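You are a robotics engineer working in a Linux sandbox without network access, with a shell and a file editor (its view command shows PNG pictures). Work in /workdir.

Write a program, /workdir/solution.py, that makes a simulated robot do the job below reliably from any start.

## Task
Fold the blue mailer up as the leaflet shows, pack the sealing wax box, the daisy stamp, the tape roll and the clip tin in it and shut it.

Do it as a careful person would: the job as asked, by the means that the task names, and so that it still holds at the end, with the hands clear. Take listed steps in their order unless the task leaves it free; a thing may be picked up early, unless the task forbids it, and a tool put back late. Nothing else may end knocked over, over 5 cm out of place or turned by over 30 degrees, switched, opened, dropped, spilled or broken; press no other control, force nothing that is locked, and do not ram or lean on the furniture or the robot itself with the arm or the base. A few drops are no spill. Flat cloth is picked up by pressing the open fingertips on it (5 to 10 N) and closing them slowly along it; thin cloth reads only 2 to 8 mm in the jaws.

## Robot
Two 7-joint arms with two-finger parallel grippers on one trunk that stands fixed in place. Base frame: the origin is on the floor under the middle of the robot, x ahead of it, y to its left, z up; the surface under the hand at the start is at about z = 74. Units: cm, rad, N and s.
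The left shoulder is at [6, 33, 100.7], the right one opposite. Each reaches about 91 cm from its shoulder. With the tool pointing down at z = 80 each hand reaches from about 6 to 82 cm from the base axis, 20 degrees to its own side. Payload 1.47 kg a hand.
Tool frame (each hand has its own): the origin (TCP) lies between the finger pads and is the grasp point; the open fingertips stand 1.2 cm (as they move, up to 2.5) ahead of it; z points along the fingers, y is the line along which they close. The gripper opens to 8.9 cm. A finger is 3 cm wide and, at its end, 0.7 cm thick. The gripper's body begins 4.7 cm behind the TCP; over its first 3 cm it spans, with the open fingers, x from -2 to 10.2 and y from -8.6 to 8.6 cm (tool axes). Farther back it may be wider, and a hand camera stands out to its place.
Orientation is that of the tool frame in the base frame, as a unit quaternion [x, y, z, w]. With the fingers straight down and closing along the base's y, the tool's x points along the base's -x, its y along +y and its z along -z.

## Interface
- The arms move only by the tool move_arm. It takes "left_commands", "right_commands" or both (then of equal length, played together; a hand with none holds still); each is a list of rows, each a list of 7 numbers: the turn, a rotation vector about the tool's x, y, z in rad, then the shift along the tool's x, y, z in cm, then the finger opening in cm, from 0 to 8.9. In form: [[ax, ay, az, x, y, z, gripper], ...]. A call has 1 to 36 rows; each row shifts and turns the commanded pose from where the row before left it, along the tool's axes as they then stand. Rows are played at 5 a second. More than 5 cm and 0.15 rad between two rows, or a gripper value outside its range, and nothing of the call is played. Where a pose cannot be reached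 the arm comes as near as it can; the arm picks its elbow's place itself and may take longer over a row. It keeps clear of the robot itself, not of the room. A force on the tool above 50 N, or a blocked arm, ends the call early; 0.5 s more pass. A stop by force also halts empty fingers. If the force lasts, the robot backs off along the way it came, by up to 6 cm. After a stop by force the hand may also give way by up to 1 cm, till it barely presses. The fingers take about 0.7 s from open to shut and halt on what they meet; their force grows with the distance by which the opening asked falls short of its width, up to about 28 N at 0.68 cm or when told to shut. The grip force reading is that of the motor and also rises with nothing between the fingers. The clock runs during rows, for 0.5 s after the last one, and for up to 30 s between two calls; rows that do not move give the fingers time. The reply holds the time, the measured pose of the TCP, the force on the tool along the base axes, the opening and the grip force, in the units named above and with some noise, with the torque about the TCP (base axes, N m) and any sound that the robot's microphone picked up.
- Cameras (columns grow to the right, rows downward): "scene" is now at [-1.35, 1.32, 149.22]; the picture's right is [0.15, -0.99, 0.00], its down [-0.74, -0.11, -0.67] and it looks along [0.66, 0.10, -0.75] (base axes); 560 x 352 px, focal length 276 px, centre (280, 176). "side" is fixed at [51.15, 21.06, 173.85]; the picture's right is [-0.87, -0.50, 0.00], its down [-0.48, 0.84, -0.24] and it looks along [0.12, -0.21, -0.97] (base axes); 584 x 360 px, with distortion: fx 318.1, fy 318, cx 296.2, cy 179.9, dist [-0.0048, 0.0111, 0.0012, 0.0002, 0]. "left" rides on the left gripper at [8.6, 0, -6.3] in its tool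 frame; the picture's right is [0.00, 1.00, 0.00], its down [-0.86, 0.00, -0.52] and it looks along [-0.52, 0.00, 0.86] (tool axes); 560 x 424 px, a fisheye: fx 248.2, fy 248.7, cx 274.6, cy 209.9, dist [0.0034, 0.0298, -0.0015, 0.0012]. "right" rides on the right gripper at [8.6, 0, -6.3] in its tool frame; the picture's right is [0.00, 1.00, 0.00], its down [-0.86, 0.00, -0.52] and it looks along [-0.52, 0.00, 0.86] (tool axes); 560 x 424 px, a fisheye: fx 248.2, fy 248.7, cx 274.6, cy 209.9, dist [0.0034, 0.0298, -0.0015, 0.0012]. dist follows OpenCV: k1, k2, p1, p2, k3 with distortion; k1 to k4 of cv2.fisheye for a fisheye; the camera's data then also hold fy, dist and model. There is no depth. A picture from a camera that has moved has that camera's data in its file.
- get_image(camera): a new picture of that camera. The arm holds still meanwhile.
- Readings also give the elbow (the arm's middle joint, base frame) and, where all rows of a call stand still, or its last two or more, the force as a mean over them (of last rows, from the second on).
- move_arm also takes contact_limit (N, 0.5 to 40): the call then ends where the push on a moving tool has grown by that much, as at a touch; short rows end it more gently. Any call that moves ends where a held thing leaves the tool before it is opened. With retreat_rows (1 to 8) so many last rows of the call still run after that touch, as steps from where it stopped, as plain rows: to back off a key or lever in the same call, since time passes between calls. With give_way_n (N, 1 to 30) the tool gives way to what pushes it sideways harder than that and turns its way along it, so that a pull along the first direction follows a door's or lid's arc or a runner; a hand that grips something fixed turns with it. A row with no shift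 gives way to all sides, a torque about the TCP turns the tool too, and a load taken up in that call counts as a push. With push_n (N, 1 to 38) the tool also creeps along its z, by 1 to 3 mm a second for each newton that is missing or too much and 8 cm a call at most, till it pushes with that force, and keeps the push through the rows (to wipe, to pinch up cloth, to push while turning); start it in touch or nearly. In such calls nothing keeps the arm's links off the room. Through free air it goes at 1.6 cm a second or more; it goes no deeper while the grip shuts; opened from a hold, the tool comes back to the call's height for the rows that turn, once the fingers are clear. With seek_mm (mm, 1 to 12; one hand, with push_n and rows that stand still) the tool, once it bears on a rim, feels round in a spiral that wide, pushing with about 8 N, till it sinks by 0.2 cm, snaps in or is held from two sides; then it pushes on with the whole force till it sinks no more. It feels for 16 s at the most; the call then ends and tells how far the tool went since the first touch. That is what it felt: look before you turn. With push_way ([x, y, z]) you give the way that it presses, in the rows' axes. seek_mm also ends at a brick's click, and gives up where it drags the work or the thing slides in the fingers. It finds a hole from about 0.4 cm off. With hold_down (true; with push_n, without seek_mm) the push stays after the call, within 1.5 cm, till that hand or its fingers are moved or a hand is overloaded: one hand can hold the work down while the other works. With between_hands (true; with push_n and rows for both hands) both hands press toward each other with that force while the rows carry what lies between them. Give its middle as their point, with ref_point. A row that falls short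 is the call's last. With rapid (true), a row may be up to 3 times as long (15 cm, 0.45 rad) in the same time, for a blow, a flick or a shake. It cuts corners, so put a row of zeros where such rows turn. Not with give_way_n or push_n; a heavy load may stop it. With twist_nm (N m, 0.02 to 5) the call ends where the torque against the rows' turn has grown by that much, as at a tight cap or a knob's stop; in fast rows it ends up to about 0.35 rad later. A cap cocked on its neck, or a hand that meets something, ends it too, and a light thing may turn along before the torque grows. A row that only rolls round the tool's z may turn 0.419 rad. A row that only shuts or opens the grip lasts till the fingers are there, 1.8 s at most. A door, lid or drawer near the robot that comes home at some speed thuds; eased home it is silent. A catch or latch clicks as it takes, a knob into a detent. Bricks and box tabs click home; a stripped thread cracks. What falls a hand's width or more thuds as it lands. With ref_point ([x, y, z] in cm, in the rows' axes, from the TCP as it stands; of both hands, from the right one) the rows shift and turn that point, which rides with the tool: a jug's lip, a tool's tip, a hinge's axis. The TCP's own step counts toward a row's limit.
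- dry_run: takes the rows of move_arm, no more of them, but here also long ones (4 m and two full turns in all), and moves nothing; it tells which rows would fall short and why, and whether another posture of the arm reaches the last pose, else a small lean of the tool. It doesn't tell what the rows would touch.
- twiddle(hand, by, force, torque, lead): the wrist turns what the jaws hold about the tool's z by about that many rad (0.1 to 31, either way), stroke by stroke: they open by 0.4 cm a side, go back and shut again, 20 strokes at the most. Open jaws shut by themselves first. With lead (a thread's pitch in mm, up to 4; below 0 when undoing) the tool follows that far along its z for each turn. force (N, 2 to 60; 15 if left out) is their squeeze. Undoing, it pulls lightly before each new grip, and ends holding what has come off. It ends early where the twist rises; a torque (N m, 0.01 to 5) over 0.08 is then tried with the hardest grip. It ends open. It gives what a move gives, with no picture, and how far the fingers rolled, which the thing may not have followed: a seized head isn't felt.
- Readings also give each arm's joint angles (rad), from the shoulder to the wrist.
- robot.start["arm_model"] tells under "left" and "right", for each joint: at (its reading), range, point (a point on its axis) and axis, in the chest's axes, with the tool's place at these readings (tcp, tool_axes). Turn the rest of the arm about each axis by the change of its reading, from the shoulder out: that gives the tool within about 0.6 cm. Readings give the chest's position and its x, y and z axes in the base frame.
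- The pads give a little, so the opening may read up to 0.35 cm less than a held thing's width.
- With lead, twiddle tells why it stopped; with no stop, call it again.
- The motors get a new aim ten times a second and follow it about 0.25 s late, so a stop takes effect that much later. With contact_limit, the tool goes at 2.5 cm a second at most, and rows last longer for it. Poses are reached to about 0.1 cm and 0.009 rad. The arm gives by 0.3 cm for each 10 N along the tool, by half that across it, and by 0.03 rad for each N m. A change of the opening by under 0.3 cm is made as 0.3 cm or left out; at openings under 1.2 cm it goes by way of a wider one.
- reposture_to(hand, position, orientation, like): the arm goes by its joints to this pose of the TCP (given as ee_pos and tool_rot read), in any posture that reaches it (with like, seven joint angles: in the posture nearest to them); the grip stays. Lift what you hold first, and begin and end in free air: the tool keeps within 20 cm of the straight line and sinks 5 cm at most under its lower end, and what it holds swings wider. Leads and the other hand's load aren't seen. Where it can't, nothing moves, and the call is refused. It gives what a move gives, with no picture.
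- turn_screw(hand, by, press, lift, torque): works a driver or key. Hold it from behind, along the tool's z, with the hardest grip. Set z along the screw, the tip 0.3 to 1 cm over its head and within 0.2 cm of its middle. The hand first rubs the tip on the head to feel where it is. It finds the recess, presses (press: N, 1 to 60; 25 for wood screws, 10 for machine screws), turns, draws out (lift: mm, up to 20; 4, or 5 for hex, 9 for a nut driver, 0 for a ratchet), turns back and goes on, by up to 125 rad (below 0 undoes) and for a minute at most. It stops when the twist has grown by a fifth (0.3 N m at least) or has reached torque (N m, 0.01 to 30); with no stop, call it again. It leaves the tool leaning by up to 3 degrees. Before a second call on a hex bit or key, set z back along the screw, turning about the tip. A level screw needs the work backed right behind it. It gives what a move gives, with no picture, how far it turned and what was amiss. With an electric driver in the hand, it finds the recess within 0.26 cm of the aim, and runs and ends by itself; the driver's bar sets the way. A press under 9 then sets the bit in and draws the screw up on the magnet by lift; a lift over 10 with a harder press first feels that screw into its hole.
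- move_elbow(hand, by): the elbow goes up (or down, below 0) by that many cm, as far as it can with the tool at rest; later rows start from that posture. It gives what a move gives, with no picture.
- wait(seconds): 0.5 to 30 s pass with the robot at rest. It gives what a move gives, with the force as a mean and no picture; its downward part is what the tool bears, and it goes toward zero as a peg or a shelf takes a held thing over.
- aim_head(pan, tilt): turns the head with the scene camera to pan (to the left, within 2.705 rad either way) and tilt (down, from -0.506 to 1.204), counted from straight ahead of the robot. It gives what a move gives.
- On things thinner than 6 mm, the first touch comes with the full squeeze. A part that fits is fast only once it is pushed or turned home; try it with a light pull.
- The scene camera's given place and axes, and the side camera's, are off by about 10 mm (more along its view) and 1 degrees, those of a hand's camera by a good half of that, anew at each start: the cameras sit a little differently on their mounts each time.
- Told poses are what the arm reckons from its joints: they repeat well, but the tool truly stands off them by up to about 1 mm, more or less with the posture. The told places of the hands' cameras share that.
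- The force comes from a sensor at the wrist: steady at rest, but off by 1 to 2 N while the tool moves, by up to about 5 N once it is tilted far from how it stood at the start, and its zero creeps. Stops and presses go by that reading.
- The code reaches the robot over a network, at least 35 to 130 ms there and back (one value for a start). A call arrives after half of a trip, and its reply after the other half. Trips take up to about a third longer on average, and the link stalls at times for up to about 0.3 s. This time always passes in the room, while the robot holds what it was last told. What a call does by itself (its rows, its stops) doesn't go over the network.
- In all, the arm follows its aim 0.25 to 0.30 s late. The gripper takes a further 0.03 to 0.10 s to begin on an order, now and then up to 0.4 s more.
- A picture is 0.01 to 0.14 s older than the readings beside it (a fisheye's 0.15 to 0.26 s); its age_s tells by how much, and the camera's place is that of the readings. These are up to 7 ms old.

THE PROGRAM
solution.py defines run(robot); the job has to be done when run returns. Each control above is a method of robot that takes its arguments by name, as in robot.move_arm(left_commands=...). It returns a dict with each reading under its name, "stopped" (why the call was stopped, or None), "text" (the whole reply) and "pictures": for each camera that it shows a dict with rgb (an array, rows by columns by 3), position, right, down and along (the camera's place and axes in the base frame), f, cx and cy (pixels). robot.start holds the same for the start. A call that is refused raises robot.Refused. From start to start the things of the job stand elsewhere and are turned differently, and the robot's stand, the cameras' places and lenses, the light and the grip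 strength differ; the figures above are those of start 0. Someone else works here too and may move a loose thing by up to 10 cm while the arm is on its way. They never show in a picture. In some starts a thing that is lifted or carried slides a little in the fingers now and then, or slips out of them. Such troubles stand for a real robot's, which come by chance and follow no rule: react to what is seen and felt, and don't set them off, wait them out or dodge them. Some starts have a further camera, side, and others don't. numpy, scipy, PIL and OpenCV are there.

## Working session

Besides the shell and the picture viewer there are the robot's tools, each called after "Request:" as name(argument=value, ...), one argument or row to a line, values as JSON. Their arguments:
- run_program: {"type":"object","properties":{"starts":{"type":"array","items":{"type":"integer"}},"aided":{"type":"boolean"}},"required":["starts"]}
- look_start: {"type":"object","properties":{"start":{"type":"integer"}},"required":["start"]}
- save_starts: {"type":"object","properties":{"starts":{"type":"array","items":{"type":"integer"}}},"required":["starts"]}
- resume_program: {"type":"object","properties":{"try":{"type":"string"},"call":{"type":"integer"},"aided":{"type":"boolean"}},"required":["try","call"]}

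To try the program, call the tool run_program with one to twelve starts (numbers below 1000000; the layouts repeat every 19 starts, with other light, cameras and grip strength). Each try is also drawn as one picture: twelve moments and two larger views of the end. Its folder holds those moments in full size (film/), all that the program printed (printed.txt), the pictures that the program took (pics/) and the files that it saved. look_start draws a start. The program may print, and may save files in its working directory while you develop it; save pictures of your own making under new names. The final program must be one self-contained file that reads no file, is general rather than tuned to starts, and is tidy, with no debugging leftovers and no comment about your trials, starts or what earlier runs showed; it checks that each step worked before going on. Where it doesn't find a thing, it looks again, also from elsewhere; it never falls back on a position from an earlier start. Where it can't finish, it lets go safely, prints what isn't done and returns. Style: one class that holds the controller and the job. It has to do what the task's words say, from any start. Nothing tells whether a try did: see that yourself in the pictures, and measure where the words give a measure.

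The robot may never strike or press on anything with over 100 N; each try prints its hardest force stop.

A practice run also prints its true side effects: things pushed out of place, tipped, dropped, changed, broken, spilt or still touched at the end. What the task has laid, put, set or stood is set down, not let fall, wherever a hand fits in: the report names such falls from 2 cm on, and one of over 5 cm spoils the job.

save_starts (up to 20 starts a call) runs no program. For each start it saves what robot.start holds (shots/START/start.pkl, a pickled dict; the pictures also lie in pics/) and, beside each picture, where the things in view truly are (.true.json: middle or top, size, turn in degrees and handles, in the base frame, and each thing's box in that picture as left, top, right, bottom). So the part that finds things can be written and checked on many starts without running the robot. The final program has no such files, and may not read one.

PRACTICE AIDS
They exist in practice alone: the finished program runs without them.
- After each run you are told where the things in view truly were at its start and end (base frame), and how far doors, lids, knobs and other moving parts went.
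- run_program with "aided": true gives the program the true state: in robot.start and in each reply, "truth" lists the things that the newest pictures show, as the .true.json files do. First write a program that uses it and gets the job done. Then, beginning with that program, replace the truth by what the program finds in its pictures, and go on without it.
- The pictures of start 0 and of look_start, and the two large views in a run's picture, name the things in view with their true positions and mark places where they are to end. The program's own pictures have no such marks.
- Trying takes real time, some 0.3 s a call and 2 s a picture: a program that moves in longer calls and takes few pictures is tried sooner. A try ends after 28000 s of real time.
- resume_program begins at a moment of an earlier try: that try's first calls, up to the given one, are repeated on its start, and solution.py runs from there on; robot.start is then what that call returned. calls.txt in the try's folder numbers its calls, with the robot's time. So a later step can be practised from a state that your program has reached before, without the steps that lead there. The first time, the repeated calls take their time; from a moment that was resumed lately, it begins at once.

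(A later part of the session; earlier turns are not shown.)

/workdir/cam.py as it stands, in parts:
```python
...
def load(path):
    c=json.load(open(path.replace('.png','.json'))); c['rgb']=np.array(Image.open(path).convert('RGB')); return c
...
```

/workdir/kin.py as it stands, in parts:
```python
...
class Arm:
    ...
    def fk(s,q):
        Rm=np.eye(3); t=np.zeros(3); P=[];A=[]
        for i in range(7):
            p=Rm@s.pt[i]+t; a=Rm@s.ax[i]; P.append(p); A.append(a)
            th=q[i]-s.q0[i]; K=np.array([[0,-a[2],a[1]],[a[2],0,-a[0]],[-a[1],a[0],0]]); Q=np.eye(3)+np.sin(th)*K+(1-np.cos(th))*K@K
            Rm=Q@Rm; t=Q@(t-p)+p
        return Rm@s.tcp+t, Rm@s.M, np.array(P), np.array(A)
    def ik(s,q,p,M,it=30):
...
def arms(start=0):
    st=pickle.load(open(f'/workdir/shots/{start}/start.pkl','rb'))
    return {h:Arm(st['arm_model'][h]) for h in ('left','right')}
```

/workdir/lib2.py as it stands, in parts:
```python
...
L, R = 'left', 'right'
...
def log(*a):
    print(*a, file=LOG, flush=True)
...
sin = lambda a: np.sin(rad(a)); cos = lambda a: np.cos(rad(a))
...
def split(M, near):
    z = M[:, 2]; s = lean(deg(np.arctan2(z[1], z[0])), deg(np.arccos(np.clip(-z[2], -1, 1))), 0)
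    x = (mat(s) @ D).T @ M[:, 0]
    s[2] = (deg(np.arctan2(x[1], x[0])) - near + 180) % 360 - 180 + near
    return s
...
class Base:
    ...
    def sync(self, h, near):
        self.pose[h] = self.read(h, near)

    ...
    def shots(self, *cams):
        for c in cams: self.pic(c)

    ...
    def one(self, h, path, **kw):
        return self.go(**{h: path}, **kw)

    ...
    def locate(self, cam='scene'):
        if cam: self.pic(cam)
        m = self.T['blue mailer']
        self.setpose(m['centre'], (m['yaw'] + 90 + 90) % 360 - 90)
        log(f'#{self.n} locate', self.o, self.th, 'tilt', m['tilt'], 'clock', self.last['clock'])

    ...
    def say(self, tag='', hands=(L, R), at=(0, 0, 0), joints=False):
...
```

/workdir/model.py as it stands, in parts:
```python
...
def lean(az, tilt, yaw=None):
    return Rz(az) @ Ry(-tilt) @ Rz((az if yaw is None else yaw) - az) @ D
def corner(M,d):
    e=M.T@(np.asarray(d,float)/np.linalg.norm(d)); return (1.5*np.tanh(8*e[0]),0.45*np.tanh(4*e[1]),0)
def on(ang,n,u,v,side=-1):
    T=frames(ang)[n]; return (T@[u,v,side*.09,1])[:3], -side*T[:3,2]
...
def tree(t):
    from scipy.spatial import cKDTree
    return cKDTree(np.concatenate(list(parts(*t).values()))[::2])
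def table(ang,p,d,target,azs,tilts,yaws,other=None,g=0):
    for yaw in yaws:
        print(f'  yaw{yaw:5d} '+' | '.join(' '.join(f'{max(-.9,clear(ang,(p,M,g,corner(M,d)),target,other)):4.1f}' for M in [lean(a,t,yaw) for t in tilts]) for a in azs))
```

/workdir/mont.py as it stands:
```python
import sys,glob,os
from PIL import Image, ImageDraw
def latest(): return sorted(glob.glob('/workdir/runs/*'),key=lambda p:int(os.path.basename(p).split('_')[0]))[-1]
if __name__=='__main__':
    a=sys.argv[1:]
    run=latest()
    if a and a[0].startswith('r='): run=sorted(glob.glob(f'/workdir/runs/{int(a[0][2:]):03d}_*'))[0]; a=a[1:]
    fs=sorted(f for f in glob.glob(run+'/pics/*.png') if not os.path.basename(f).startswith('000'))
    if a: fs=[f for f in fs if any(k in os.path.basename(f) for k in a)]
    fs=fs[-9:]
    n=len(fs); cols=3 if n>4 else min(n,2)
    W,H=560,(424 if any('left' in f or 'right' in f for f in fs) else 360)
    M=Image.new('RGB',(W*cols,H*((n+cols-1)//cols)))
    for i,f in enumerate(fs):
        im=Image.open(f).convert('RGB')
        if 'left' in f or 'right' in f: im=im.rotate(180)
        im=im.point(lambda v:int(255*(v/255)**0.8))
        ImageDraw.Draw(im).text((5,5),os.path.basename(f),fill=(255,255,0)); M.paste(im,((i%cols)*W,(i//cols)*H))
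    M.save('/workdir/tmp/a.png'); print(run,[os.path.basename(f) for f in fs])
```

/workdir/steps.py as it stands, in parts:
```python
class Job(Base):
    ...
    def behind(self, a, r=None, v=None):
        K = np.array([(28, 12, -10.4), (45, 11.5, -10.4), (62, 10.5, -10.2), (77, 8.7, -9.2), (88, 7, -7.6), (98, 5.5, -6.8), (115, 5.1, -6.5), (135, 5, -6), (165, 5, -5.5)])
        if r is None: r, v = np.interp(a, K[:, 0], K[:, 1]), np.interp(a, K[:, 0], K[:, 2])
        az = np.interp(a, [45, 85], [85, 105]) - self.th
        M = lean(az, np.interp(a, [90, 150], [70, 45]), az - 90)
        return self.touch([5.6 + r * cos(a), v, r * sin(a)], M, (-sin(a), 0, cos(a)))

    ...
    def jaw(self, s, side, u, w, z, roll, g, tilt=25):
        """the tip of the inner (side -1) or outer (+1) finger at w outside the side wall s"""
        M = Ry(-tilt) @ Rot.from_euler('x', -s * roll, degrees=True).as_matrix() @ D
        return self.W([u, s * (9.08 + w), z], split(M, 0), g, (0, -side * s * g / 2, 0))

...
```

```bash
cd /workdir && ./lg | cut -c1-250
```

```text
== /workdir/runs/028_start12
#1 locate [51.6 24.3 74. ] -2.0 tilt 0 clock 196.6
#1 start: L [0.1 3.2 0.7] F[-1.5 1.8 15.4] g0.0 J[-0.1 0.3 0.1 2.2 0.6 0.6 1.0] R [2.4 -26.4 19.8] F[-1.4 1.5 0.4] g0.0 J[-1.0 1.3 1.5 2.2 -0.1 0.5 0.1] | [0.0 0.0 0.1] y0 t0 back 87, front 87, Lback ear -15, Lfront ear -8, lid -13, Rfront ear 91 
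reposture right [-1.058, 0.353, 1.815, 1.881, -0.351, 1.36, 0.33]
  -> [0.567, -0.058, 0.003, 1.897, 0.002, 1.297, 0.045] 202.2
reposture right [0.567, -0.058, 0.003, 1.897, 0.002, 1.297, 0.045]
  -> [0.564, -0.056, 0.005, 1.897, 0.0, 1.297, 0.047] 203.0
#5 locate [51.6 24.3 74. ] -2.0 tilt 0 clock 203.0
#6 under: R [-5.7 -13.3 -3.1] F[0.1 0.1 -0.3] g0.0 J[0.6 0.7 0.4 1.9 -1.4 0.7 2.1] | [0.0 -0.1 0.1] y0 t0  
#7 wing: R [-5.7 -10.3 3.1] F[0.3 -0.9 0.1] | [0.4 -0.1 0.1] y2 t0 back 83, Router 87 
#8 K0: R [-5.5 -10.3 8.5] F[-0.1 -0.4 -0.3] | [0.4 -0.1 0.1] y2 t0 Rinner 2, Rwall top 3 
   gap 0.0 22.2
#9 K1: R [-5.1 -9.6 9.2] F[-0.7 0.9 0.4] | [0.4 -0.1 0.1] y2 t0 Rinner 3, Rwall top 4, Router 89 
   gap 0.0 22.7
#10 K2: R [-0.9 -9.4 7.6] F[-1.1 -0.0 0.9] | [0.4 -0.1 0.1] y2 t0 Rwall top 25, Rinner 13, Router 90, Rlid wing 1 
   gap 4.49 0.0
#11 K3: R [-0.9 -8.0 6.5] F[-0.5 0.7 1.2] | [0.4 -0.1 0.1] y2 t0 Rwall top 54, Rinner 12, Rfront ear 98, Rback ear -24 
   gap 4.49 0.6
#12 K4: R [-0.7 -7.6 5.5] F[-0.8 0.6 0.9] | [0.4 -0.1 0.1] y2 t0 Rwall top 87, Rinner 10, Rfront ear 91 
   gap 4.49 0.3
#13 K5: R [-0.3 -7.7 4.0] F[-0.7 0.8 0.7] | [0.4 -0.1 0.1] y2 t0 Rwall top 101, Rinner 26, Router 89 
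   gap 4.0 0.6
#14 K6: R [-0.3 -8.3 2.9] F[-0.0 1.2 0.0] | [0.4 -0.1 0.1] y2 t0 Rwall top 104, Rfront ear 90, Rinner 49, Router 90, back 81 
   gap 2.64 0.4
#15 K7: R [-0.3 -8.5 2.9] F[-1.5 0.6 6.4] | [0.4 -0.1 0.1] y2 t0 Rwall top 101, Rinner 61 
   gap 1.73 10.0
#16 K8: R [-0.2 -8.6 2.9] F[-1.1 1.8 6.0] | [0.4 -0.1 0.1] y2 t0 Rwall top 96, Rinner 69 
   gap 1.6 27.6
#18 opened: R [-0.2 -9.0 2.3] F[0.3 0.1 -0.2] | [0.4 -0.1 0.1] y2 t0 Rwall top 78, Rinner 96, Router 89 
#19 left: R [-3.0 -8.9 11.8] F[0.1 0.1 0.1] | [0.4 -0.1 0.1] y2 t0  
#21 : L [0.3 3.1 0.7] F[1.3 1.3 13.2] R [-3.0 -8.9 11.8] F[0.1 0.1 0.1] | [0.4 -0.1 0.1] y2 t0  
```

```bash
cd /workdir && python3 mont.py r=28 right side
```

```text
/workdir/runs/028_start12 ['104_right.png', '108_right.png', '109_side.png']
```

View /workdir/tmp/a.png

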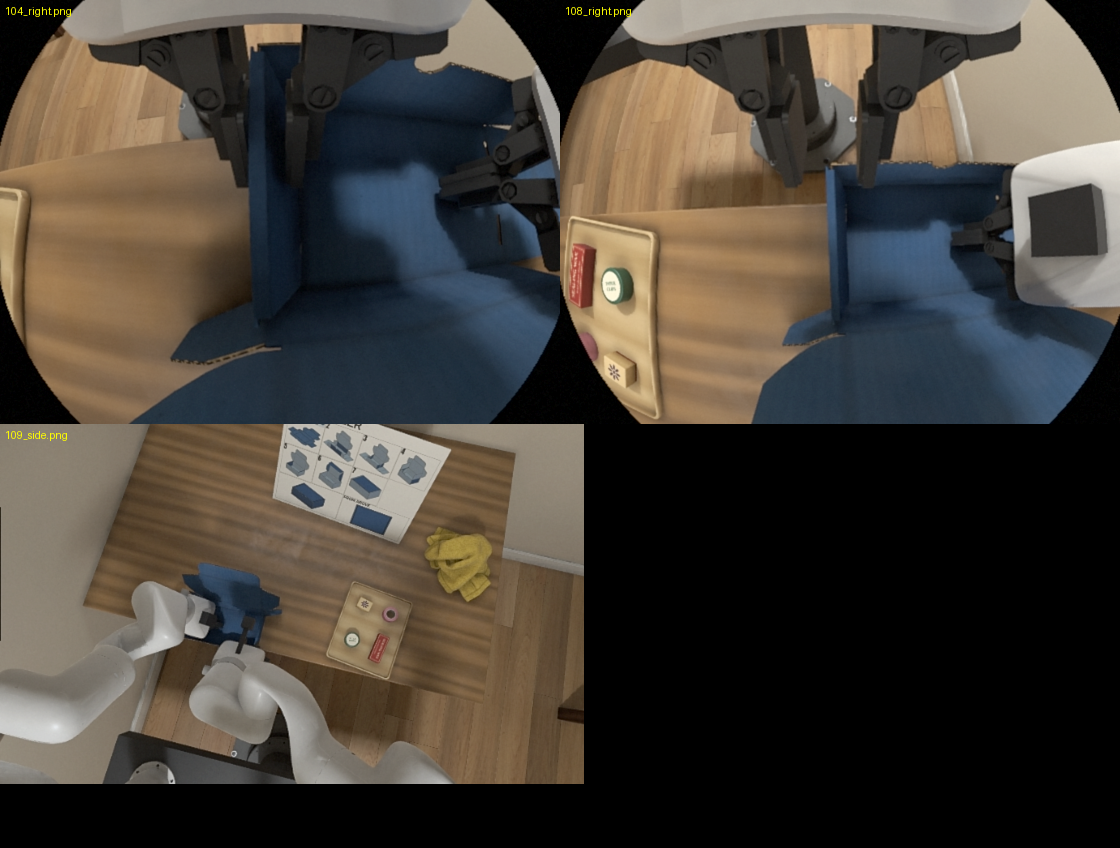

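```bash
cd /workdir && python3 - <<'E'
from PIL import Image
a=Image.open('runs/028_start12/pics/104_right.png').rotate(180).crop((200,20,560,360)).resize((900,850),Image.LANCZOS)
b=Image.open('runs/028_start12/pics/108_right.png').rotate(180).crop((240,150,360,340)).resize((540,855),Image.LANCZOS)
M=Image.new('RGB',(1440,855)); M.paste(a,(0,0)); M.paste(b,(900,0)); M.point(lambda v:int(255*(v/255)**0.55)).resize((1100,653)).save('tmp/a.png')
E
```

```text
(no output)
```

View /workdir/tmp/a.png

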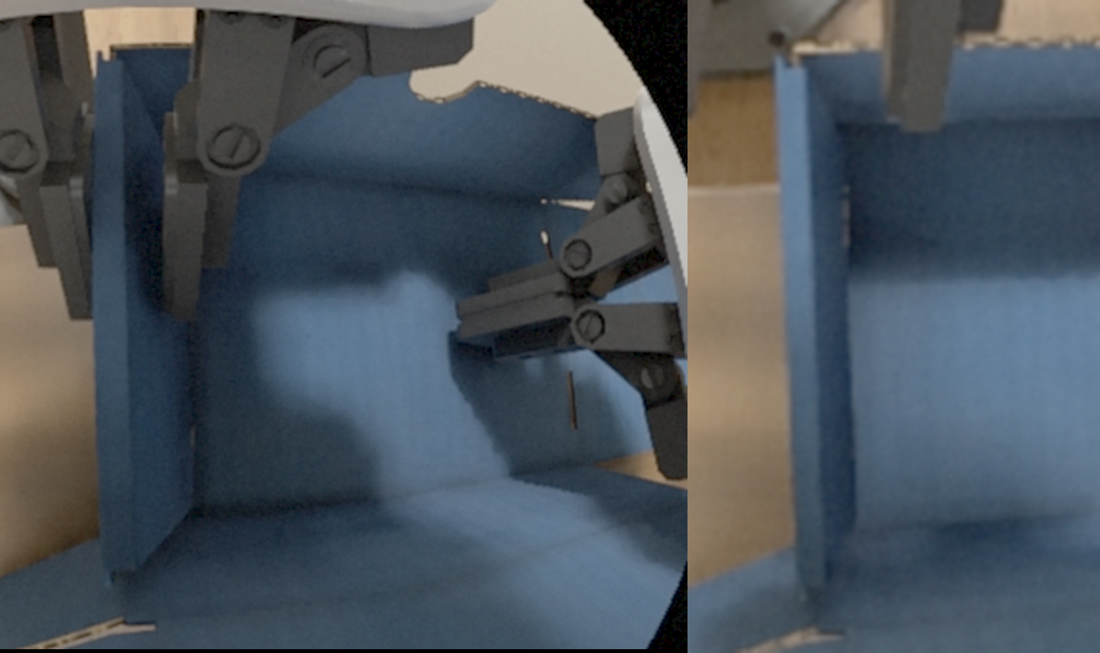

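```bash
cd /workdir && cat > exp.py <<'E'
def main(b):
    b.gap = {L: 0, R: 2.5}; b.edge = 47.8; b.sync(L, 90); b.hu = 0
    b.locate(); s = -1; h = R
    log([t for t in b.T.values() if 'right inner' in t['name']])
    J = lambda *a, **k: b.jaw(s, *a, **k)
    for k, w in enumerate([J(1, -0.2, 0.8, 9, 0, 2.5), J(1, -0.2, 0.8, 2.4, 0, 2.5), J(1, -0.2, 0.2, 2.4, 0, 1.3), J(1, -0.2, 0.1, 2.4, 0, 0.8), J(1, -0.2, -0.2, 2.4, 0, 0.0), J(1, -0.2, 0.8, 2.4, 0, 2.5), J(1, -0.2, 0.8, 9, 0, 2.5)]):
        b.one(h, [w] * 3, step=1.0); b.old = {}; b.say(f'K{k}', (h,)); log('   gap', b.last[h + '_finger_gap'], b.last[h + '_gripper_force'])
        if k in (4,): log(b.last['text'][:1500])
    b.shots(h)

E
./mk; tail -3 runs/028*/calls.txt
```

```text
81 227.5 s move_arm
82 227.6 s get_image
83 227.7 s get_image
```

Request:
resume_program(
  try="028_start12",
  call=82,
  aided=true,
)

```text
start 12: the program ran to its end; ended at 240 s after 9 calls; force stops 0; side effects: mailer is still touched; picture: runs/029_start12/film.png
truly, at the start (base frame, cm): blue mailer middle [59.0, 17.5, 74.1], turned -72.0 degrees; sealing wax box middle [56.3, -18.9, 75.4], turned 168.0 degrees; blue mailer inside top [59.4, 17.7, 74.2], turned -72.0 degrees; daisy stamp middle [67.8, -12.3, 75.5], turned 75.0 degrees; tape roll middle [66.7, -20.3, 75.4], turned 82.0 degrees; clip tin middle [56.9, -10.9, 75.4], turned 97.0 degrees; gift tray middle [61.3, -15.5, 74.6], turned 82.0 degrees; blue mailer front wall middle [51.0, 14.9, 74.1], turned to 0.0 degrees (shut 90.0, open 0.0); blue mailer left front ear middle [47.6, 25.7, 74.1], turned to -0.0 degrees (shut 90.0, open 0.0); blue mailer right front ear middle [54.6, 4.2, 74.1], turned to -0.0 degrees (shut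 90.0, open 0.0); blue mailer left outer wall middle [55.3, 28.9, 74.1], turned to -0.0 degrees (shut 90.0, open 0.0); blue mailer right inner wall middle [64.6, 0.4, 74.1], turned to 0.0 degrees (shut 90.0, open 0.0); blue mailer left wall top middle [54.3, 31.8, 74.1], turned to 0.0 degrees (shut 90.0, open 0.0); blue mailer right wall top middle [63.7, 3.3, 74.1], turned to 0.0 degrees (shut 90.0, open 0.0); blue mailer right outer wall middle [62.7, 6.2, 74.1], turned to -0.0 degrees (shut 90.0, open 0.0); blue mailer left inner wall middle [53.4, 34.7, 74.1], turned to 0.0 degrees (shut 90.0, open 0.0)
truly, at the end (base frame, cm): blue mailer middle [52.0, 24.2, 74.1], turned -90.0 degrees; sealing wax box middle [56.3, -18.9, 75.4], turned 168.0 degrees; blue mailer inside top [52.4, 24.2, 74.2], turned -90.0 degrees; daisy stamp middle [67.8, -12.3, 75.5], turned 75.0 degrees; tape roll middle [66.7, -20.3, 75.4], turned 82.0 degrees; clip tin middle [56.9, -10.9, 75.4], turned 97.0 degrees; blue mailer right wall top middle [52.0, 15.3, 79.9], turned to 73.8 degrees (shut 90.0, open 0.0); blue mailer front wall middle [46.2, 24.1, 76.9], turned to 87.1 degrees (shut 90.0, open 0.0); blue mailer back wall middle [58.0, 24.2, 76.9], turned to 81.1 degrees (shut 90.0, open 0.0); blue mailer right inner wall middle [52.0, 15.7, 77.1], turned to 102.4 degrees (shut 90.0, open 0.0); blue mailer left outer wall middle [51.9, 36.1, 74.1], turned to 0.0 degrees (shut 90.0, open 0.0); blue mailer right outer wall middle [52.0, 15.1, 77.0], turned to 89.5 degrees (shut 90.0, open 0.0); blue mailer right front ear middle [48.8, 15.3, 76.9], turned to 89.5 degrees (shut 90.0, open 0.0); blue mailer left front ear middle [45.8, 35.4, 76.8], turned to -7.6 degrees (shut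 90.0, open 0.0); blue mailer left back ear middle [58.5, 35.4, 76.7], turned to -15.0 degrees (shut 90.0, open 0.0); blue mailer right lid wing middle [60.6, 13.9, 85.0], turned to 1.4 degrees (shut 90.0, open 0.0)
truly, parts that move: blue mailer front wall turns from 90 (shut) to 0 (open) degrees: 0 at the start, 0 to 87.3 on the way, 87.1 at the end; blue mailer left front ear turns from 90 (shut) to 0 (open) degrees: -0 at the start, -7.6 to -0 on the way, -7.6 at the end; blue mailer right front ear turns from 90 (shut) to 0 (open) degrees: -0 at the start, -0 to 97.6 on the way, 89.5 at the end; blue mailer left outer wall turns from 90 (shut) to 0 (open) degrees: -0 at the start, -0 to -0 on the way, 0 at the end; blue mailer right inner wall turns from 90 (shut) to 0 (open) degrees: 0 at the start, 0 to 102.4 on the way, 102.4 at the end; blue mailer left wall top turns from 90 (shut) to 0 (open) degrees: 0 at the start, 0 to 0.3 on the way, 0.3 at the end; blue mailer right wall top turns from 90 (shut) to 0 (open) degrees: 0 at the start, 0 to 103.5 on the way, 73.8 at the end; blue mailer right outer wall turns from 90 (shut) to 0 (open) degrees: -0 at the start, -0 to 90.7 on the way, 89.5 at the end
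```

```bash
cd /workdir && ./lg | cut -c1-450
```

```text
== /workdir/runs/029_start12
#1 locate [52.  24.2 74. ] 0.0 tilt 0 clock 227.6
[{'name': 'blue mailer right inner wall', 'centre': [52.0, 15.9, 77.1], 'handles': [[52.0, 16.1, 75.1]], 'moves': 'turns', 'axis': [-1.0, -0.01, 0.0], 'pivot': [52.0, 15.5, 79.9], 'now': 95.5, 'shut_open': [90.0, 0.0]}]
#2 K0: R [-0.2 -8.7 9.0] F[0.2 0.1 -0.1] | [0.0 0.0 0.1] y0 t0 Rwall top 78, front 87, back 81, Rinner 95, Router 89, Rfront ear 89, Lfront ear -8, Lback ear -15, Rlid wing 1 
   gap 2.48 0.1
#3 K1: R [-0.2 -8.8 2.4] F[0.0 0.0 -0.1] | [0.0 0.0 0.1] y0 t0 Rwall top 78, Rinner 95, Router 89, Rfront ear 89, front 87, back 81, Rback ear -24, Lfront ear -8, Lback ear -15 
   gap 2.48 0.1
#4 K2: R [-0.3 -8.7 2.5] F[-0.1 0.9 0.0] | [0.0 0.0 0.1] y0 t0 Rwall top 78, Rinner 96, Router 89, Rfront ear 89, front 87, back 81, Rback ear -24, Lfront ear -8, Lback ear -15 
   gap 1.27 0.6
#5 K3: R [-0.2 -8.8 2.5] F[-1.6 2.0 0.5] | [0.0 0.0 0.1] y0 t0 Rwall top 74, Rinner 102, Router 90, Rfront ear 90, front 87, back 81, Rback ear -24, Lfront ear -8, Lback ear -15 
   gap 0.92 2.8
#6 K4: R [-0.2 -8.8 2.5] F[-1.2 3.5 -0.1] | [0.0 0.0 0.1] y0 t0 Rwall top 74, Rinner 102, Router 90, Rfront ear 90, front 87, back 81, Rback ear -24, Lfront ear -8, Lback ear -15 
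   gap 0.92 2.9
clock: 236.1
left_ee_pos: [52.05, 28.23, 76.96]
left_tool_rot: [0.715, 0.678, -0.119, 0.124]
left_wrist_force: [1.2, 1.3, 13.2]
left_mean force: [1.42, 1.17, 13.14]
left_moment: [0.01, 0.02, -0.03]
left_finger_gap: 0.0
left_gripper_force: 21.8
left_joint angles: [-0.082, 0.346, 0.08, 2.248, 0.56, 0.63, 1.042]
left_elbow: [20.79, 33.8, 126.5]
right_ee_pos: [50.71, 15.42, 78.74]
right_tool_rot: [0.976, -0.001, 0.216, -0.001]
right_wrist_force: [-1.2, 3.5, -0.1]
right_mean force: [-1.19, 3.48, -0.14]
right_moment: [0.09, 0.03, 0.02]
right_finger_gap: 0.92
right_gripper_force: 2.9
right_joint angles: [0.466, 0.805, 0.555, 1.607, -1.093, 0.81, 1.609]
right_elbow: [26.4, -19.72, 117.8]
right joints allow a turn about the tool's z of: [2.618, -4.712]
chest position: [-0.02, 0.01, 100.71]
chest axes: [[1.0, 0.0, 0.0002], [0.0, 1.0, 0.0], [-0.0002, 0.0, 1.0]]
head pan, tilt: [0.031, 0.873]
#7 K5: R [-0.2 -8.7 2.4] F[-0.1 0.1 -0.5] | [0.0 0.0 0.1] y0 t0 Rwall top 74, Rinner 102, Router 90, Rfront ear 90, front 87, back 81, Rback ear -24, Lfront ear -8, Lback ear -15 
   gap 2.48 0.1
#8 K6: R [-0.2 -8.7 9.1] F[0.0 0.1 0.0] | [0.0 0.0 0.1] y0 t0 Rwall top 74, front 87, back 81, Rinner 102, Router 90, Rfront ear 90, Lfront ear -8, Lback ear -15, Rlid wing 1 
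   gap 2.48 0.0
```

```bash
cd /workdir && cat > exp.py <<'E'
def main(b):
    b.gap = {L: 0, R: 2.5}; b.edge = 47.8; b.sync(L, 90); b.hu = 0
    b.locate(); s = -1; h = R
    J = lambda *a, **k: b.jaw(s, *a, **k)
    for k, w in enumerate([J(1, -0.2, 0.8, 9, 0, 2.5), J(1, -0.2, 0.8, 2.4, 0, 2.5), J(1, -0.2, -0.2, 2.4, 0, 0.0), J(1, -0.2, -0.2, 2.1, 0, 0.0), J(1, -0.2, 0.8, 2.4, 0, 2.5), J(1, -0.2, 0.8, 9, 0, 2.5)]):
        b.one(h, [w] * 6, step=1.0); b.say(f'K{k}', (h,)); log('   gap', b.last[h + '_finger_gap'], b.last[h + '_gripper_force'])
    b.shots(h)

E
./mk
```

```text
(no output)
```

Request:
resume_program(
  try="028_start12",
  call=82,
  aided=true,
)

```text
start 12: the program ran to its end; ended at 242 s after 8 calls; force stops 0; side effects: mailer is still touched; picture: runs/030_start12/film.png
truly, at the start (base frame, cm): blue mailer middle [59.0, 17.5, 74.1], turned -72.0 degrees; sealing wax box middle [56.3, -18.9, 75.4], turned 168.0 degrees; blue mailer inside top [59.4, 17.7, 74.2], turned -72.0 degrees; daisy stamp middle [67.8, -12.3, 75.5], turned 75.0 degrees; tape roll middle [66.7, -20.3, 75.4], turned 82.0 degrees; clip tin middle [56.9, -10.9, 75.4], turned 97.0 degrees; gift tray middle [61.3, -15.5, 74.6], turned 82.0 degrees; blue mailer front wall middle [51.0, 14.9, 74.1], turned to 0.0 degrees (shut 90.0, open 0.0); blue mailer left front ear middle [47.6, 25.7, 74.1], turned to -0.0 degrees (shut 90.0, open 0.0); blue mailer right front ear middle [54.6, 4.2, 74.1], turned to -0.0 degrees (shut 90.0, open 0.0); blue mailer left outer wall middle [55.3, 28.9, 74.1], turned to -0.0 degrees (shut 90.0, open 0.0); blue mailer right inner wall middle [64.6, 0.4, 74.1], turned to 0.0 degrees (shut 90.0, open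 0.0); blue mailer left wall top middle [54.3, 31.8, 74.1], turned to 0.0 degrees (shut 90.0, open 0.0); blue mailer right wall top middle [63.7, 3.3, 74.1], turned to 0.0 degrees (shut 90.0, open 0.0); blue mailer right outer wall middle [62.7, 6.2, 74.1], turned to -0.0 degrees (shut 90.0, open 0.0); blue mailer left inner wall middle [53.4, 34.7, 74.1], turned to 0.0 degrees (shut 90.0, open 0.0)
truly, at the end (base frame, cm): blue mailer middle [52.0, 24.2, 74.1], turned -90.0 degrees; sealing wax box middle [56.3, -18.9, 75.4], turned 168.0 degrees; blue mailer inside top [52.4, 24.2, 74.2], turned -90.0 degrees; daisy stamp middle [67.8, -12.3, 75.5], turned 75.0 degrees; tape roll middle [66.7, -20.3, 75.4], turned 82.0 degrees; clip tin middle [56.9, -10.9, 75.4], turned 97.0 degrees; blue mailer right wall top middle [52.0, 15.3, 79.8], turned to 79.7 degrees (shut 90.0, open 0.0); blue mailer front wall middle [46.2, 24.1, 76.9], turned to 87.1 degrees (shut 90.0, open 0.0); blue mailer back wall middle [58.0, 24.2, 76.9], turned to 81.1 degrees (shut 90.0, open 0.0); blue mailer right inner wall middle [52.0, 15.6, 77.1], turned to 99.4 degrees (shut 90.0, open 0.0); blue mailer left outer wall middle [51.9, 36.1, 74.1], turned to 0.0 degrees (shut 90.0, open 0.0); blue mailer right outer wall middle [52.0, 15.1, 77.0], turned to 89.6 degrees (shut 90.0, open 0.0); blue mailer left front ear middle [45.8, 35.4, 76.8], turned to -7.6 degrees (shut 90.0, open 0.0); blue mailer left back ear middle [58.6, 35.4, 76.7], turned to -15.0 degrees (shut 90.0, open 0.0); blue mailer right lid wing middle [60.5, 13.8, 85.0], turned to 1.4 degrees (shut 90.0, open 0.0); blue mailer left wall top middle [51.9, 39.2, 74.1], turned to 0.3 degrees (shut 90.0, open 0.0)
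truly, parts that move: blue mailer front wall turns from 90 (shut) to 0 (open) degrees: 0 at the start, 0 to 87.1 on the way, 87.1 at the end; blue mailer left front ear turns from 90 (shut) to 0 (open) degrees: -0 at the start, -7.6 to -0 on the way, -7.6 at the end; blue mailer right front ear turns from 90 (shut) to 0 (open) degrees: -0 at the start, -0 to -0 on the way, -0 at the end; blue mailer left outer wall turns from 90 (shut) to 0 (open) degrees: -0 at the start, -0 to -0 on the way, 0 at the end; blue mailer right inner wall turns from 90 (shut) to 0 (open) degrees: 0 at the start, 0 to 107.5 on the way, 99.4 at the end; blue mailer left wall top turns from 90 (shut) to 0 (open) degrees: 0 at the start, 0 to 0.3 on the way, 0.3 at the end; blue mailer right wall top turns from 90 (shut) to 0 (open) degrees: 0 at the start, 0 to 79.7 on the way, 79.7 at the end; blue mailer right outer wall turns from 90 (shut) to 0 (open) degrees: -0 at the start, -0 to 89.9 on the way, 89.6 at the end
```

```bash
cd /workdir && ./lg | cut -c1-450
```

```text
== /workdir/runs/030_start12
#1 locate [52.  24.2 74. ] 0.0 tilt 0 clock 227.6
#2 K0: R [-0.2 -8.7 9.0] F[0.0 0.2 0.1] | [0.0 0.0 0.1] y0 t0 Rwall top 78, front 87, back 81, Rinner 95, Router 89, Lfront ear -8, Lback ear -15, Rlid wing 1 
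   gap 2.48 0.2
#3 K1: R [-0.2 -8.8 2.5] F[0.1 0.3 0.0] | [0.0 0.0 0.1] y0 t0 Rback ear -24 
   gap 2.48 0.0
#4 K2: R [-0.3 -8.9 2.4] F[-1.9 1.6 1.6] | [0.0 0.0 0.1] y0 t0 Rwall top 73, Rinner 108 
   gap 0.65 28.1
#5 K3: R [-0.3 -8.9 2.4] F[-3.3 0.9 4.2] | [0.0 0.0 0.1] y0 t0  
   gap 0.65 28.0
#6 K4: R [-0.2 -8.7 2.5] F[0.1 0.2 -0.2] | [0.0 0.0 0.1] y0 t0 Rwall top 80, Rinner 100 
   gap 2.52 0.0
#7 K5: R [-0.2 -8.7 9.0] F[0.0 0.3 -0.3] | [0.0 0.0 0.1] y0 t0  
   gap 2.52 0.1
```

```bash
cd /workdir && cat > exp.py <<'E'
def main(b):
    b.gap = {L: 0, R: 2.5}; b.edge = 47.8; b.sync(L, 90); b.hu = 0
    b.locate(); s = -1; h = R
    J = lambda *a, **k: b.jaw(s, *a, **k)
    for k, w in enumerate([J(1, -0.2, 0.8, 9, 0, 2.5), J(1, -0.2, 0.8, 2.4, 0, 2.5), J(1, -0.2, -0.24, 2.4, 0, 0.0), J(1, -0.2, 0.8, 2.4, 0, 2.5), J(1, -0.2, 0.8, 9, 0, 2.5), J(1, 0.8, -0.45, 8, 0, 0), J(1, 0.8, -0.45, 6.5, 0, 0), J(1, 0.8, -0.45, 6.2, 0, 0), J(1, 0.8, -0.45, 5.8, 0, 0), J(1, 0.8, -0.45, 9, 0, 0)]):
        b.one(h, [w] * 5, step=1.0); b.say(f'K{k}', (h,)); log('   gap', b.last[h + '_finger_gap'], b.last[h + '_gripper_force'])
    b.shots(h)

E
./mk
```

```text
(no output)
```

Request:
resume_program(
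  try="028_start12",
  call=82,
  aided=true,
)

```text
start 12: the program ran to its end; ended at 248 s after 12 calls; force stops 0; side effects: mailer is still touched; picture: runs/031_start12/film.png
truly, at the start (base frame, cm): blue mailer middle [59.0, 17.5, 74.1], turned -72.0 degrees; sealing wax box middle [56.3, -18.9, 75.4], turned 168.0 degrees; blue mailer inside top [59.4, 17.7, 74.2], turned -72.0 degrees; daisy stamp middle [67.8, -12.3, 75.5], turned 75.0 degrees; tape roll middle [66.7, -20.3, 75.4], turned 82.0 degrees; clip tin middle [56.9, -10.9, 75.4], turned 97.0 degrees; gift tray middle [61.3, -15.5, 74.6], turned 82.0 degrees; blue mailer front wall middle [51.0, 14.9, 74.1], turned to 0.0 degrees (shut 90.0, open 0.0); blue mailer left front ear middle [47.6, 25.7, 74.1], turned to -0.0 degrees (shut 90.0, open 0.0); blue mailer right front ear middle [54.6, 4.2, 74.1], turned to -0.0 degrees (shut 90.0, open 0.0); blue mailer left outer wall middle [55.3, 28.9, 74.1], turned to -0.0 degrees (shut 90.0, open 0.0); blue mailer right inner wall middle [64.6, 0.4, 74.1], turned to 0.0 degrees (shut 90.0, open 0.0); blue mailer left wall top middle [54.3, 31.8, 74.1], turned to 0.0 degrees (shut 90.0, open 0.0); blue mailer right wall top middle [63.7, 3.3, 74.1], turned to 0.0 degrees (shut 90.0, open 0.0); blue mailer right outer wall middle [62.7, 6.2, 74.1], turned to -0.0 degrees (shut 90.0, open 0.0); blue mailer left inner wall middle [53.4, 34.7, 74.1], turned to 0.0 degrees (shut 90.0, open 0.0)
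truly, at the end (base frame, cm): blue mailer middle [52.0, 24.1, 74.1], turned -90.0 degrees; sealing wax box middle [56.3, -18.9, 75.4], turned 168.0 degrees; blue mailer inside top [52.4, 24.2, 74.2], turned -90.0 degrees; daisy stamp middle [67.8, -12.3, 75.5], turned 75.0 degrees; tape roll middle [66.7, -20.3, 75.4], turned 82.0 degrees; clip tin middle [56.9, -10.9, 75.4], turned 97.0 degrees; blue mailer right wall top middle [52.0, 15.3, 79.8], turned to 88.5 degrees (shut 90.0, open 0.0); blue mailer front wall middle [46.2, 24.1, 76.9], turned to 87.1 degrees (shut 90.0, open 0.0); blue mailer back wall middle [58.0, 24.2, 76.9], turned to 81.0 degrees (shut 90.0, open 0.0); blue mailer right inner wall middle [52.0, 15.6, 77.0], turned to 90.8 degrees (shut 90.0, open 0.0); blue mailer right outer wall middle [52.0, 15.0, 77.0], turned to 89.5 degrees (shut 90.0, open 0.0); blue mailer left outer wall middle [51.9, 36.1, 74.1], turned to 0.0 degrees (shut 90.0, open 0.0); blue mailer right lid wing middle [60.5, 13.8, 85.0], turned to 1.4 degrees (shut 90.0, open 0.0); blue mailer left front ear middle [45.8, 35.4, 76.8], turned to -7.6 degrees (shut 90.0, open 0.0); blue mailer left back ear middle [58.5, 35.4, 76.7], turned to -15.0 degrees (shut 90.0, open 0.0); blue mailer left wall top middle [51.9, 39.2, 74.1], turned to 0.3 degrees (shut 90.0, open 0.0)
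truly, parts that move: blue mailer front wall turns from 90 (shut) to 0 (open) degrees: 0 at the start, 0 to 87.1 on the way, 87.1 at the end; blue mailer left front ear turns from 90 (shut) to 0 (open) degrees: -0 at the start, -7.6 to -0 on the way, -7.6 at the end; blue mailer right front ear turns from 90 (shut) to 0 (open) degrees: -0 at the start, -0 to -0 on the way, -0 at the end; blue mailer left outer wall turns from 90 (shut) to 0 (open) degrees: -0 at the start, -0 to -0 on the way, 0 at the end; blue mailer right inner wall turns from 90 (shut) to 0 (open) degrees: 0 at the start, 0 to 108 on the way, 90.8 at the end; blue mailer left wall top turns from 90 (shut) to 0 (open) degrees: 0 at the start, 0 to 0.3 on the way, 0.3 at the end; blue mailer right wall top turns from 90 (shut) to 0 (open) degrees: 0 at the start, 0 to 88.5 on the way, 88.5 at the end; blue mailer right outer wall turns from 90 (shut) to 0 (open) degrees: -0 at the start, -0 to 90.5 on the way, 89.5 at the end
```

```bash
cd /workdir && ./lg | cut -c1-450
```

```text
== /workdir/runs/031_start12
#1 locate [52.  24.2 74. ] 0.0 tilt 0 clock 227.6
#2 K0: R [-0.2 -8.7 9.0] F[0.1 0.2 -0.1] | [0.0 0.0 0.1] y0 t0 Rwall top 78, front 87, back 81, Rinner 95, Router 89, Lfront ear -8, Lback ear -15, Rlid wing 1 
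   gap 2.48 0.2
#3 K1: R [-0.2 -8.8 2.4] F[-0.1 0.2 -0.2] | [0.0 0.0 0.1] y0 t0 Rback ear -24 
   gap 2.48 0.0
#4 K2: R [-0.2 -8.9 2.5] F[0.3 2.5 1.1] | [0.0 0.0 0.1] y0 t0 Rwall top 72, Rinner 108 
   gap 0.65 28.1
#5 K3: R [-0.3 -8.7 2.5] F[0.0 0.2 -0.2] | [0.0 0.0 0.1] y0 t0 Rwall top 80, Rinner 99 
   gap 2.52 0.0
#6 K4: R [-0.2 -8.7 9.0] F[0.0 0.0 -0.3] | [0.0 0.0 0.1] y0 t0  
   gap 2.52 0.0
#7 K5: R [0.8 -8.7 8.1] F[0.0 0.1 0.0] | [0.0 0.0 0.1] y0 t0  
   gap 0.0 20.7
#8 K6: R [0.8 -8.8 6.6] F[-0.2 0.2 0.9] | [0.0 0.0 0.1] y0 t0 Rwall top 84, Rinner 96 
   gap 0.0 21.8
#9 !! heard: click, click
#9 K7: R [0.8 -8.7 6.5] F[-0.6 -0.4 4.1] | [0.0 -0.1 0.1] y0 t0 Rwall top 88, Rinner 91 
   gap 0.0 22.4
#10 K8: R [0.8 -8.6 6.5] F[-2.0 -2.0 9.6] | [0.0 0.0 0.1] y0 t0 Router 90 
   gap 0.0 21.9
#11 K9: R [0.8 -8.7 9.0] F[0.2 0.2 0.0] | [0.0 -0.1 0.1] y0 t0 Router 90 
   gap 0.0 20.2
```

```bash
cd /workdir
cat > iktest.py <<'E'
import pickle,sys,glob,numpy as np
from scipy.spatial.transform import Rotation as Rot
from kin import *
np.set_printoptions(precision=2,suppress=True,linewidth=200)
am,REC=pickle.load(open(glob.glob(f'runs/{sys.argv[1]}*/rec.pkl')[0],'rb'))
A=arms(12)
print(A['right'].rng.T)
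for n,kw,b,a,st in REC:
    for h in ('left','right'):
        rows=kw.get(h+'_commands')
        if not rows or st: continue
        q=np.array(b[h]); p,M,_,_=A[h].fk(q)
        for r in rows:
            for j in range(4):
                p=p+M@np.array(r[3:6])/4; M=M@Rot.from_rotvec(np.array(r[:3])/4).as_matrix()
                q,_,_=A[h].ik(q,p,M)
        if np.abs(np.array(a[h])-b[h]).max()>0.15: print(n,h[0],len(rows),np.array(b[h]),np.array(a[h]),'err',q-a[h])
E
python3 iktest.py 028
```

```text
[[-3.05 -2.02 -3.05 -0.05 -3.05 -1.66 -3.05]
 [ 3.05  2.06  3.05  3.16  3.05  3.11  3.05]]
2 r 10 [-1.04  1.27  1.48  2.17 -0.09  0.53  0.13] [-1.06  0.35  1.81  1.88 -0.35  1.36  0.33] err [ 0.02 -0.01 -0.01 -0.01  0.01  0.   -0.01]
6 r 13 [ 0.56 -0.06  0.01  1.9   0.    1.3   0.05] [ 0.61  0.71  0.41  1.91 -1.45  0.73  2.14] err [ 0.04  0.01 -0.06 -0.04  0.02 -0.03 -0.01]
7 r 14 [ 0.61  0.71  0.41  1.91 -1.45  0.73  2.14] [ 0.61  0.64  0.47  1.85 -1.28  0.81  1.98] err [-0.01  0.    0.01 -0.   -0.    0.    0.  ]
9 r 6 [ 0.58  0.53  0.52  1.86 -1.16  0.85  1.86] [ 0.04  0.6   0.77  1.97 -2.5   0.13  2.83] err [-0.02  0.01  0.02  0.    0.01  0.   -0.02]
10 r 5 [ 0.04  0.6   0.77  1.97 -2.5   0.13  2.83] [ 0.12  0.73  0.59  1.78 -2.22 -0.07  2.56] err [ 0.07 -0.02 -0.06 -0.05 -0.18 -0.03  0.22]
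12 r 3 [ 0.15  0.77  0.58  1.74 -2.2  -0.04  2.54] [ 0.29  0.7   0.61  1.81 -1.22  0.43  1.7 ] err [ 1.26  0.67 -2.12 -0.41 -0.21 -1.48  1.35]
13 r 3 [ 0.29  0.7   0.61  1.81 -1.22  0.43  1.7 ] [ 0.49  0.81  0.58  1.56 -1.06  0.88  1.62] err [-0.01  0.    0.01  0.   -0.    0.    0.  ]
19 r 3 [ 0.47  0.8   0.56  1.61 -1.09  0.83  1.65] [ 0.44  0.6   0.65  1.67 -0.93  0.95  1.55] err [-0.02  0.    0.02  0.   -0.01  0.01  0.  ]
```

```bash
cd /workdir && python3 - <<'E'
import json,glob,numpy as np
for s in range(19):
    T={}
    for f in glob.glob(f'shots/{s}/pics/*.true.json')+glob.glob(f'shots/{s}/*.true.json'):
        for t in json.load(open(f))['things']: T[t['name']]=t
    if s==0: print(list(T)); print(T.get('gift tray'))
    m=T['blue mailer']; out=f"{s:2d} box {m['centre'][:2]} th {m['yaw']+90:.0f} "
    t=T.get('gift tray')
    if t:
        a=np.radians(t['yaw']); R=np.array([[np.cos(a),-np.sin(a)],[np.sin(a),np.cos(a)]]); c=np.array(t['centre'][:2])
        C=np.array([c+R@(np.array(t['size'][:2])/2*[i,j]) for i in(-1,1) for j in(-1,1)]); C=C[np.argsort(-C[:,1])][:2]
        out+=f"tray left corners {np.round(C,0).tolist()} "
    for n in ('sealing wax box','daisy stamp','tape roll','clip tin'):
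        if n in T: out+=f" {n.split()[-1]} {T[n]['centre'][0]:.0f},{T[n]['centre'][1]:.0f},{T[n]['yaw']:.0f}"
    print(out)
E
```

```text
['blue mailer', 'sealing wax box', 'blue mailer inside', 'daisy stamp', 'tape roll', 'clip tin', 'blue mailer front wall', 'blue mailer right front ear', 'blue mailer left front ear', 'blue mailer right outer wall', 'blue mailer left outer wall', 'blue mailer right wall top', 'blue mailer back wall', 'blue mailer left wall top', 'gift tray', 'blue mailer right inner wall']
{'name': 'gift tray', 'centre': [71.8, -14.1, 74.6], 'size': [19.0, 24.0, 1.2], 'yaw': -174.0, 'tilt': 0, 'foot_top_z': [74.0, 75.2], 'box': [49, 219, 163, 302]}
 0 box [58.6, 23.9] th 2 tray left corners [[80.0, -1.0], [61.0, -3.0]]  box 76,-18,-88 stamp 67,-8,179 roll 75,-8,-174 tin 68,-20,-159
 1 box [59.1, 21.2] th 21 tray left corners [[69.0, -1.0], [51.0, -7.0]]  box 68,-19,-77 stamp 58,-11,-170 roll 65,-9,-163 tin 61,-22,-148
 2 box [61.6, 19.2] th 16  box 59,-16,164 stamp 71,-11,71 roll 69,-19,78 tin 60,-8,93
 3 box [63.6, 20.4] th 9 tray left corners [[56.0, -4.0], [80.0, -4.0]]  box 73,-9,-4 stamp 62,-17,-97 roll 62,-9,-90 tin 73,-17,-75
 4 box [60.9, 26.5] th 33  box 68,-20,-92 stamp 60,-9,175 roll 68,-9,-178 tin 60,-20,-163
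 5 box [62.6, 28.7] th 3 tray left corners [[61.0, 1.0], [79.0, -2.0]]  box 65,-7,79 stamp 72,-19,-14 roll 64,-18,-7 tin 73,-8,8
 6 box [58.5, 24.5] th 18 tray left corners [[54.0, -6.0], [73.0, -6.0]]  box 60,-13,86 stamp 68,-24,-7 roll 60,-24,0 tin 68,-12,15
 7 box [60.6, 13.0] th 15 tray left corners [[76.0, -14.0], [52.0, -20.0]]  box 70,-21,11 stamp 62,-32,-82 roll 60,-24,-75 tin 72,-29,-60
 8 box [61.8, 27.5] th -5  box 72,-7,1 stamp 62,-16,-92 roll 61,-8,-85 tin 73,-15,-70
 9 box [61.1, 18.6] th -3  box 70,-20,-77 stamp 59,-13,-170 roll 67,-10,-163 tin 63,-23,-148
10 box [63.9, 24.8] th -3 tray left corners [[52.0, -1.0], [76.0, -1.0]]  box 68,-6,-4 stamp 58,-14,-97 roll 58,-6,-90 tin 69,-14,-75
11 box [59.6, 23.1] th 1  box 68,-23,-95 stamp 60,-13,172 roll 68,-13,179 tin 60,-24,-166
12 box [59.0, 17.5] th 18 tray left corners [[51.0, -4.0], [75.0, -8.0]]  box 56,-19,168 stamp 68,-12,75 roll 67,-20,82 tin 57,-11,97
13 box [61.1, 18.7] th 15  box 67,-27,-86 stamp 58,-18,-179 roll 65,-17,-172 tin 59,-29,-157
14 box [63.0, 30.3] th -11  box 75,-4,-14 stamp 63,-10,-107 roll 65,-2,-100 tin 74,-12,-85
15 box [62.1, 28.7] th 10 tray left corners [[64.0, 2.0], [87.0, -6.0]]  box 78,-9,-24 stamp 65,-12,-117 roll 68,-5,-110 tin 75,-16,-95
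16 box [59.2, 17.1] th 18 tray left corners [[79.0, -6.0], [55.0, -8.0]]  box 72,-12,0 stamp 62,-21,-93 roll 61,-13,-86 tin 73,-20,-71
17 box [60.5, 23.2] th 30 tray left corners [[69.0, 1.0], [50.0, -3.0]]  box 67,-16,-82 stamp 57,-8,-175 roll 65,-6,-168 tin 59,-18,-153
18 box [62.0, 23.6] th -3 tray left corners [[55.0, 3.0], [78.0, -2.0]]  box 59,-11,163 stamp 71,-6,70 roll 69,-14,77 tin 60,-4,92
```

```bash
cd /workdir && cat > tmp/e.py <<'E'
import sys; sys.path.insert(0,'/workdir')
from model import *
s=1
H=lean(90,20,-90); hold=tree(((0,-4.5,0.2),H,0,corner(H,(0,0,-1))))
for b in (-30,-10,20,50,80,110,135,160):
    ang={'back':86,'front':87,'lid':-11,'earbL':b,'earfL':-9,'outerR':90,'topR':90,'innerR':90,'earbR':90,'earfR':90}
    p,d=on(ang,'earbL',np.interp(b,[90,150],[7.8,6.9]),(8.84+3.6))
    print('b',b,p.round(1),' az -110 | -90 | -70 | -50 | -30 ; tilts 25 33 41 49')
    table(ang,p,d,('earbL',),(-110,-90,-70,-50,-30),(25,33,41,49),(0,30),other=hold)
E
python3 tmp/e.py
```

```text
b -30 [ 7.6 11.9  2.2]  az -110 | -90 | -70 | -50 | -30 ; tilts 25 33 41 49
  yaw    0 -0.9 -0.9  0.1  1.1 | -0.9 -0.9 -0.9 -0.9 | -0.9 -0.9 -0.9 -0.9 | -0.9 -0.9 -0.9 -0.9 | -0.9 -0.9 -0.9 -0.9
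  yaw   30 -0.9 -0.8 -0.8 -0.9 | -0.9 -0.9 -0.9 -0.9 | -0.9 -0.9 -0.9 -0.9 | -0.9 -0.9 -0.9 -0.9 | -0.9 -0.9 -0.9 -0.9
b -10 [ 6.5 12.4  2.2]  az -110 | -90 | -70 | -50 | -30 ; tilts 25 33 41 49
  yaw    0  0.0  0.1  0.4  1.6 | -0.3 -0.4 -0.2  0.8 | -0.9 -0.9 -0.9 -0.9 | -0.9 -0.9 -0.9 -0.9 | -0.9 -0.9 -0.9 -0.9
  yaw   30 -0.4  0.8  1.0  0.5 | -0.9 -0.9 -0.2  0.6 | -0.9 -0.9 -0.9 -0.9 | -0.9 -0.9 -0.9 -0.9 | -0.9 -0.9 -0.9 -0.9
b 20 [ 4.6 12.3  2.4]  az -110 | -90 | -70 | -50 | -30 ; tilts 25 33 41 49
  yaw    0  0.0  0.0  0.2  1.1 |  0.0  0.1  0.8  1.7 | -0.6 -0.1  0.7  1.6 | -0.9 -0.7 -0.6 -0.8 | -0.9 -0.9 -0.9 -0.9
  yaw   30  0.0  0.0  0.6  1.0 |  0.0  0.3  0.9  1.8 |  0.0  0.2  1.2  2.1 | -0.9 -0.3  0.7  0.4 | -0.9 -0.9 -0.9 -0.9
b 50 [ 3.1 11.2  2.5]  az -110 | -90 | -70 | -50 | -30 ; tilts 25 33 41 49
  yaw    0  0.0  0.1  0.0  0.4 |  0.0  0.1  0.1  1.0 |  0.9  1.5  2.2  2.3 |  0.7  1.1  1.3  1.4 | -0.9 -0.9 -0.4 -0.2
  yaw   30  0.0  0.0  0.4  0.7 |  0.0  0.3  0.9  1.6 |  0.1  1.0  2.0  2.2 |  0.8  1.6  2.1  2.1 |  0.6  1.0  0.9  0.8
b 80 [2.2 9.6 2.5]  az -110 | -90 | -70 | -50 | -30 ; tilts 25 33 41 49
  yaw    0  0.0  0.0  0.0  0.1 |  0.7  0.8  0.8  1.0 |  0.9  1.1  1.1  1.2 | -0.5  0.3  1.4  1.6 | -0.9  0.2  0.9  1.3
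  yaw   30  0.0  0.0  0.0  0.1 |  0.0  0.2  0.3  1.2 |  0.4  0.7  1.2  2.0 |  1.6  2.2  2.4  2.5 |  1.4  1.8  2.1  2.1
b 110 [2.3 7.7 2.2]  az -110 | -90 | -70 | -50 | -30 ; tilts 25 33 41 49
  yaw    0  0.1  0.8  0.7  0.3 |  0.0  0.8  1.5  2.3 |  0.0  0.1  0.4  1.4 |  0.1  0.2  1.2  1.3 |  0.6  1.4  0.7  0.1
  yaw   30 -0.3  0.0  0.0  0.0 |  0.0  0.0  0.0  0.0 |  0.4  0.8  1.0  1.1 |  1.0  1.0  1.0  1.1 |  0.9  1.2  1.3  1.1
b 135 [3.1 6.4 1.8]  az -110 | -90 | -70 | -50 | -30 ; tilts 25 33 41 49
  yaw    0  0.0  0.0  0.0  0.0 |  0.0  0.0  1.2  1.9 |  0.0  0.0  0.1  0.2 |  0.0  0.0  0.3  0.2 |  0.0  1.0  0.7  0.0
  yaw   30 -0.6 -0.3 -0.1  0.0 |  0.5  0.6  0.5  0.3 |  0.3  1.0  1.9  1.7 |  0.1  1.0  0.5  0.2 |  0.3  0.2  0.0  0.0
b 160 [4.4 5.5 1.5]  az -110 | -90 | -70 | -50 | -30 ; tilts 25 33 41 49
  yaw    0  0.0  0.0  0.0  0.0 |  0.0  0.0  0.6  0.7 |  0.0  0.0  0.1  0.5 |  0.0  0.0  0.0  0.0 |  0.0  0.0  0.0  0.0
  yaw   30 -0.7 -0.8 -0.8 -0.8 | -0.1  0.0  0.0  0.0 |  0.0  0.9  1.3  1.3 |  0.0  0.3  0.7  0.0 |  0.0  0.2  0.1  0.0
```

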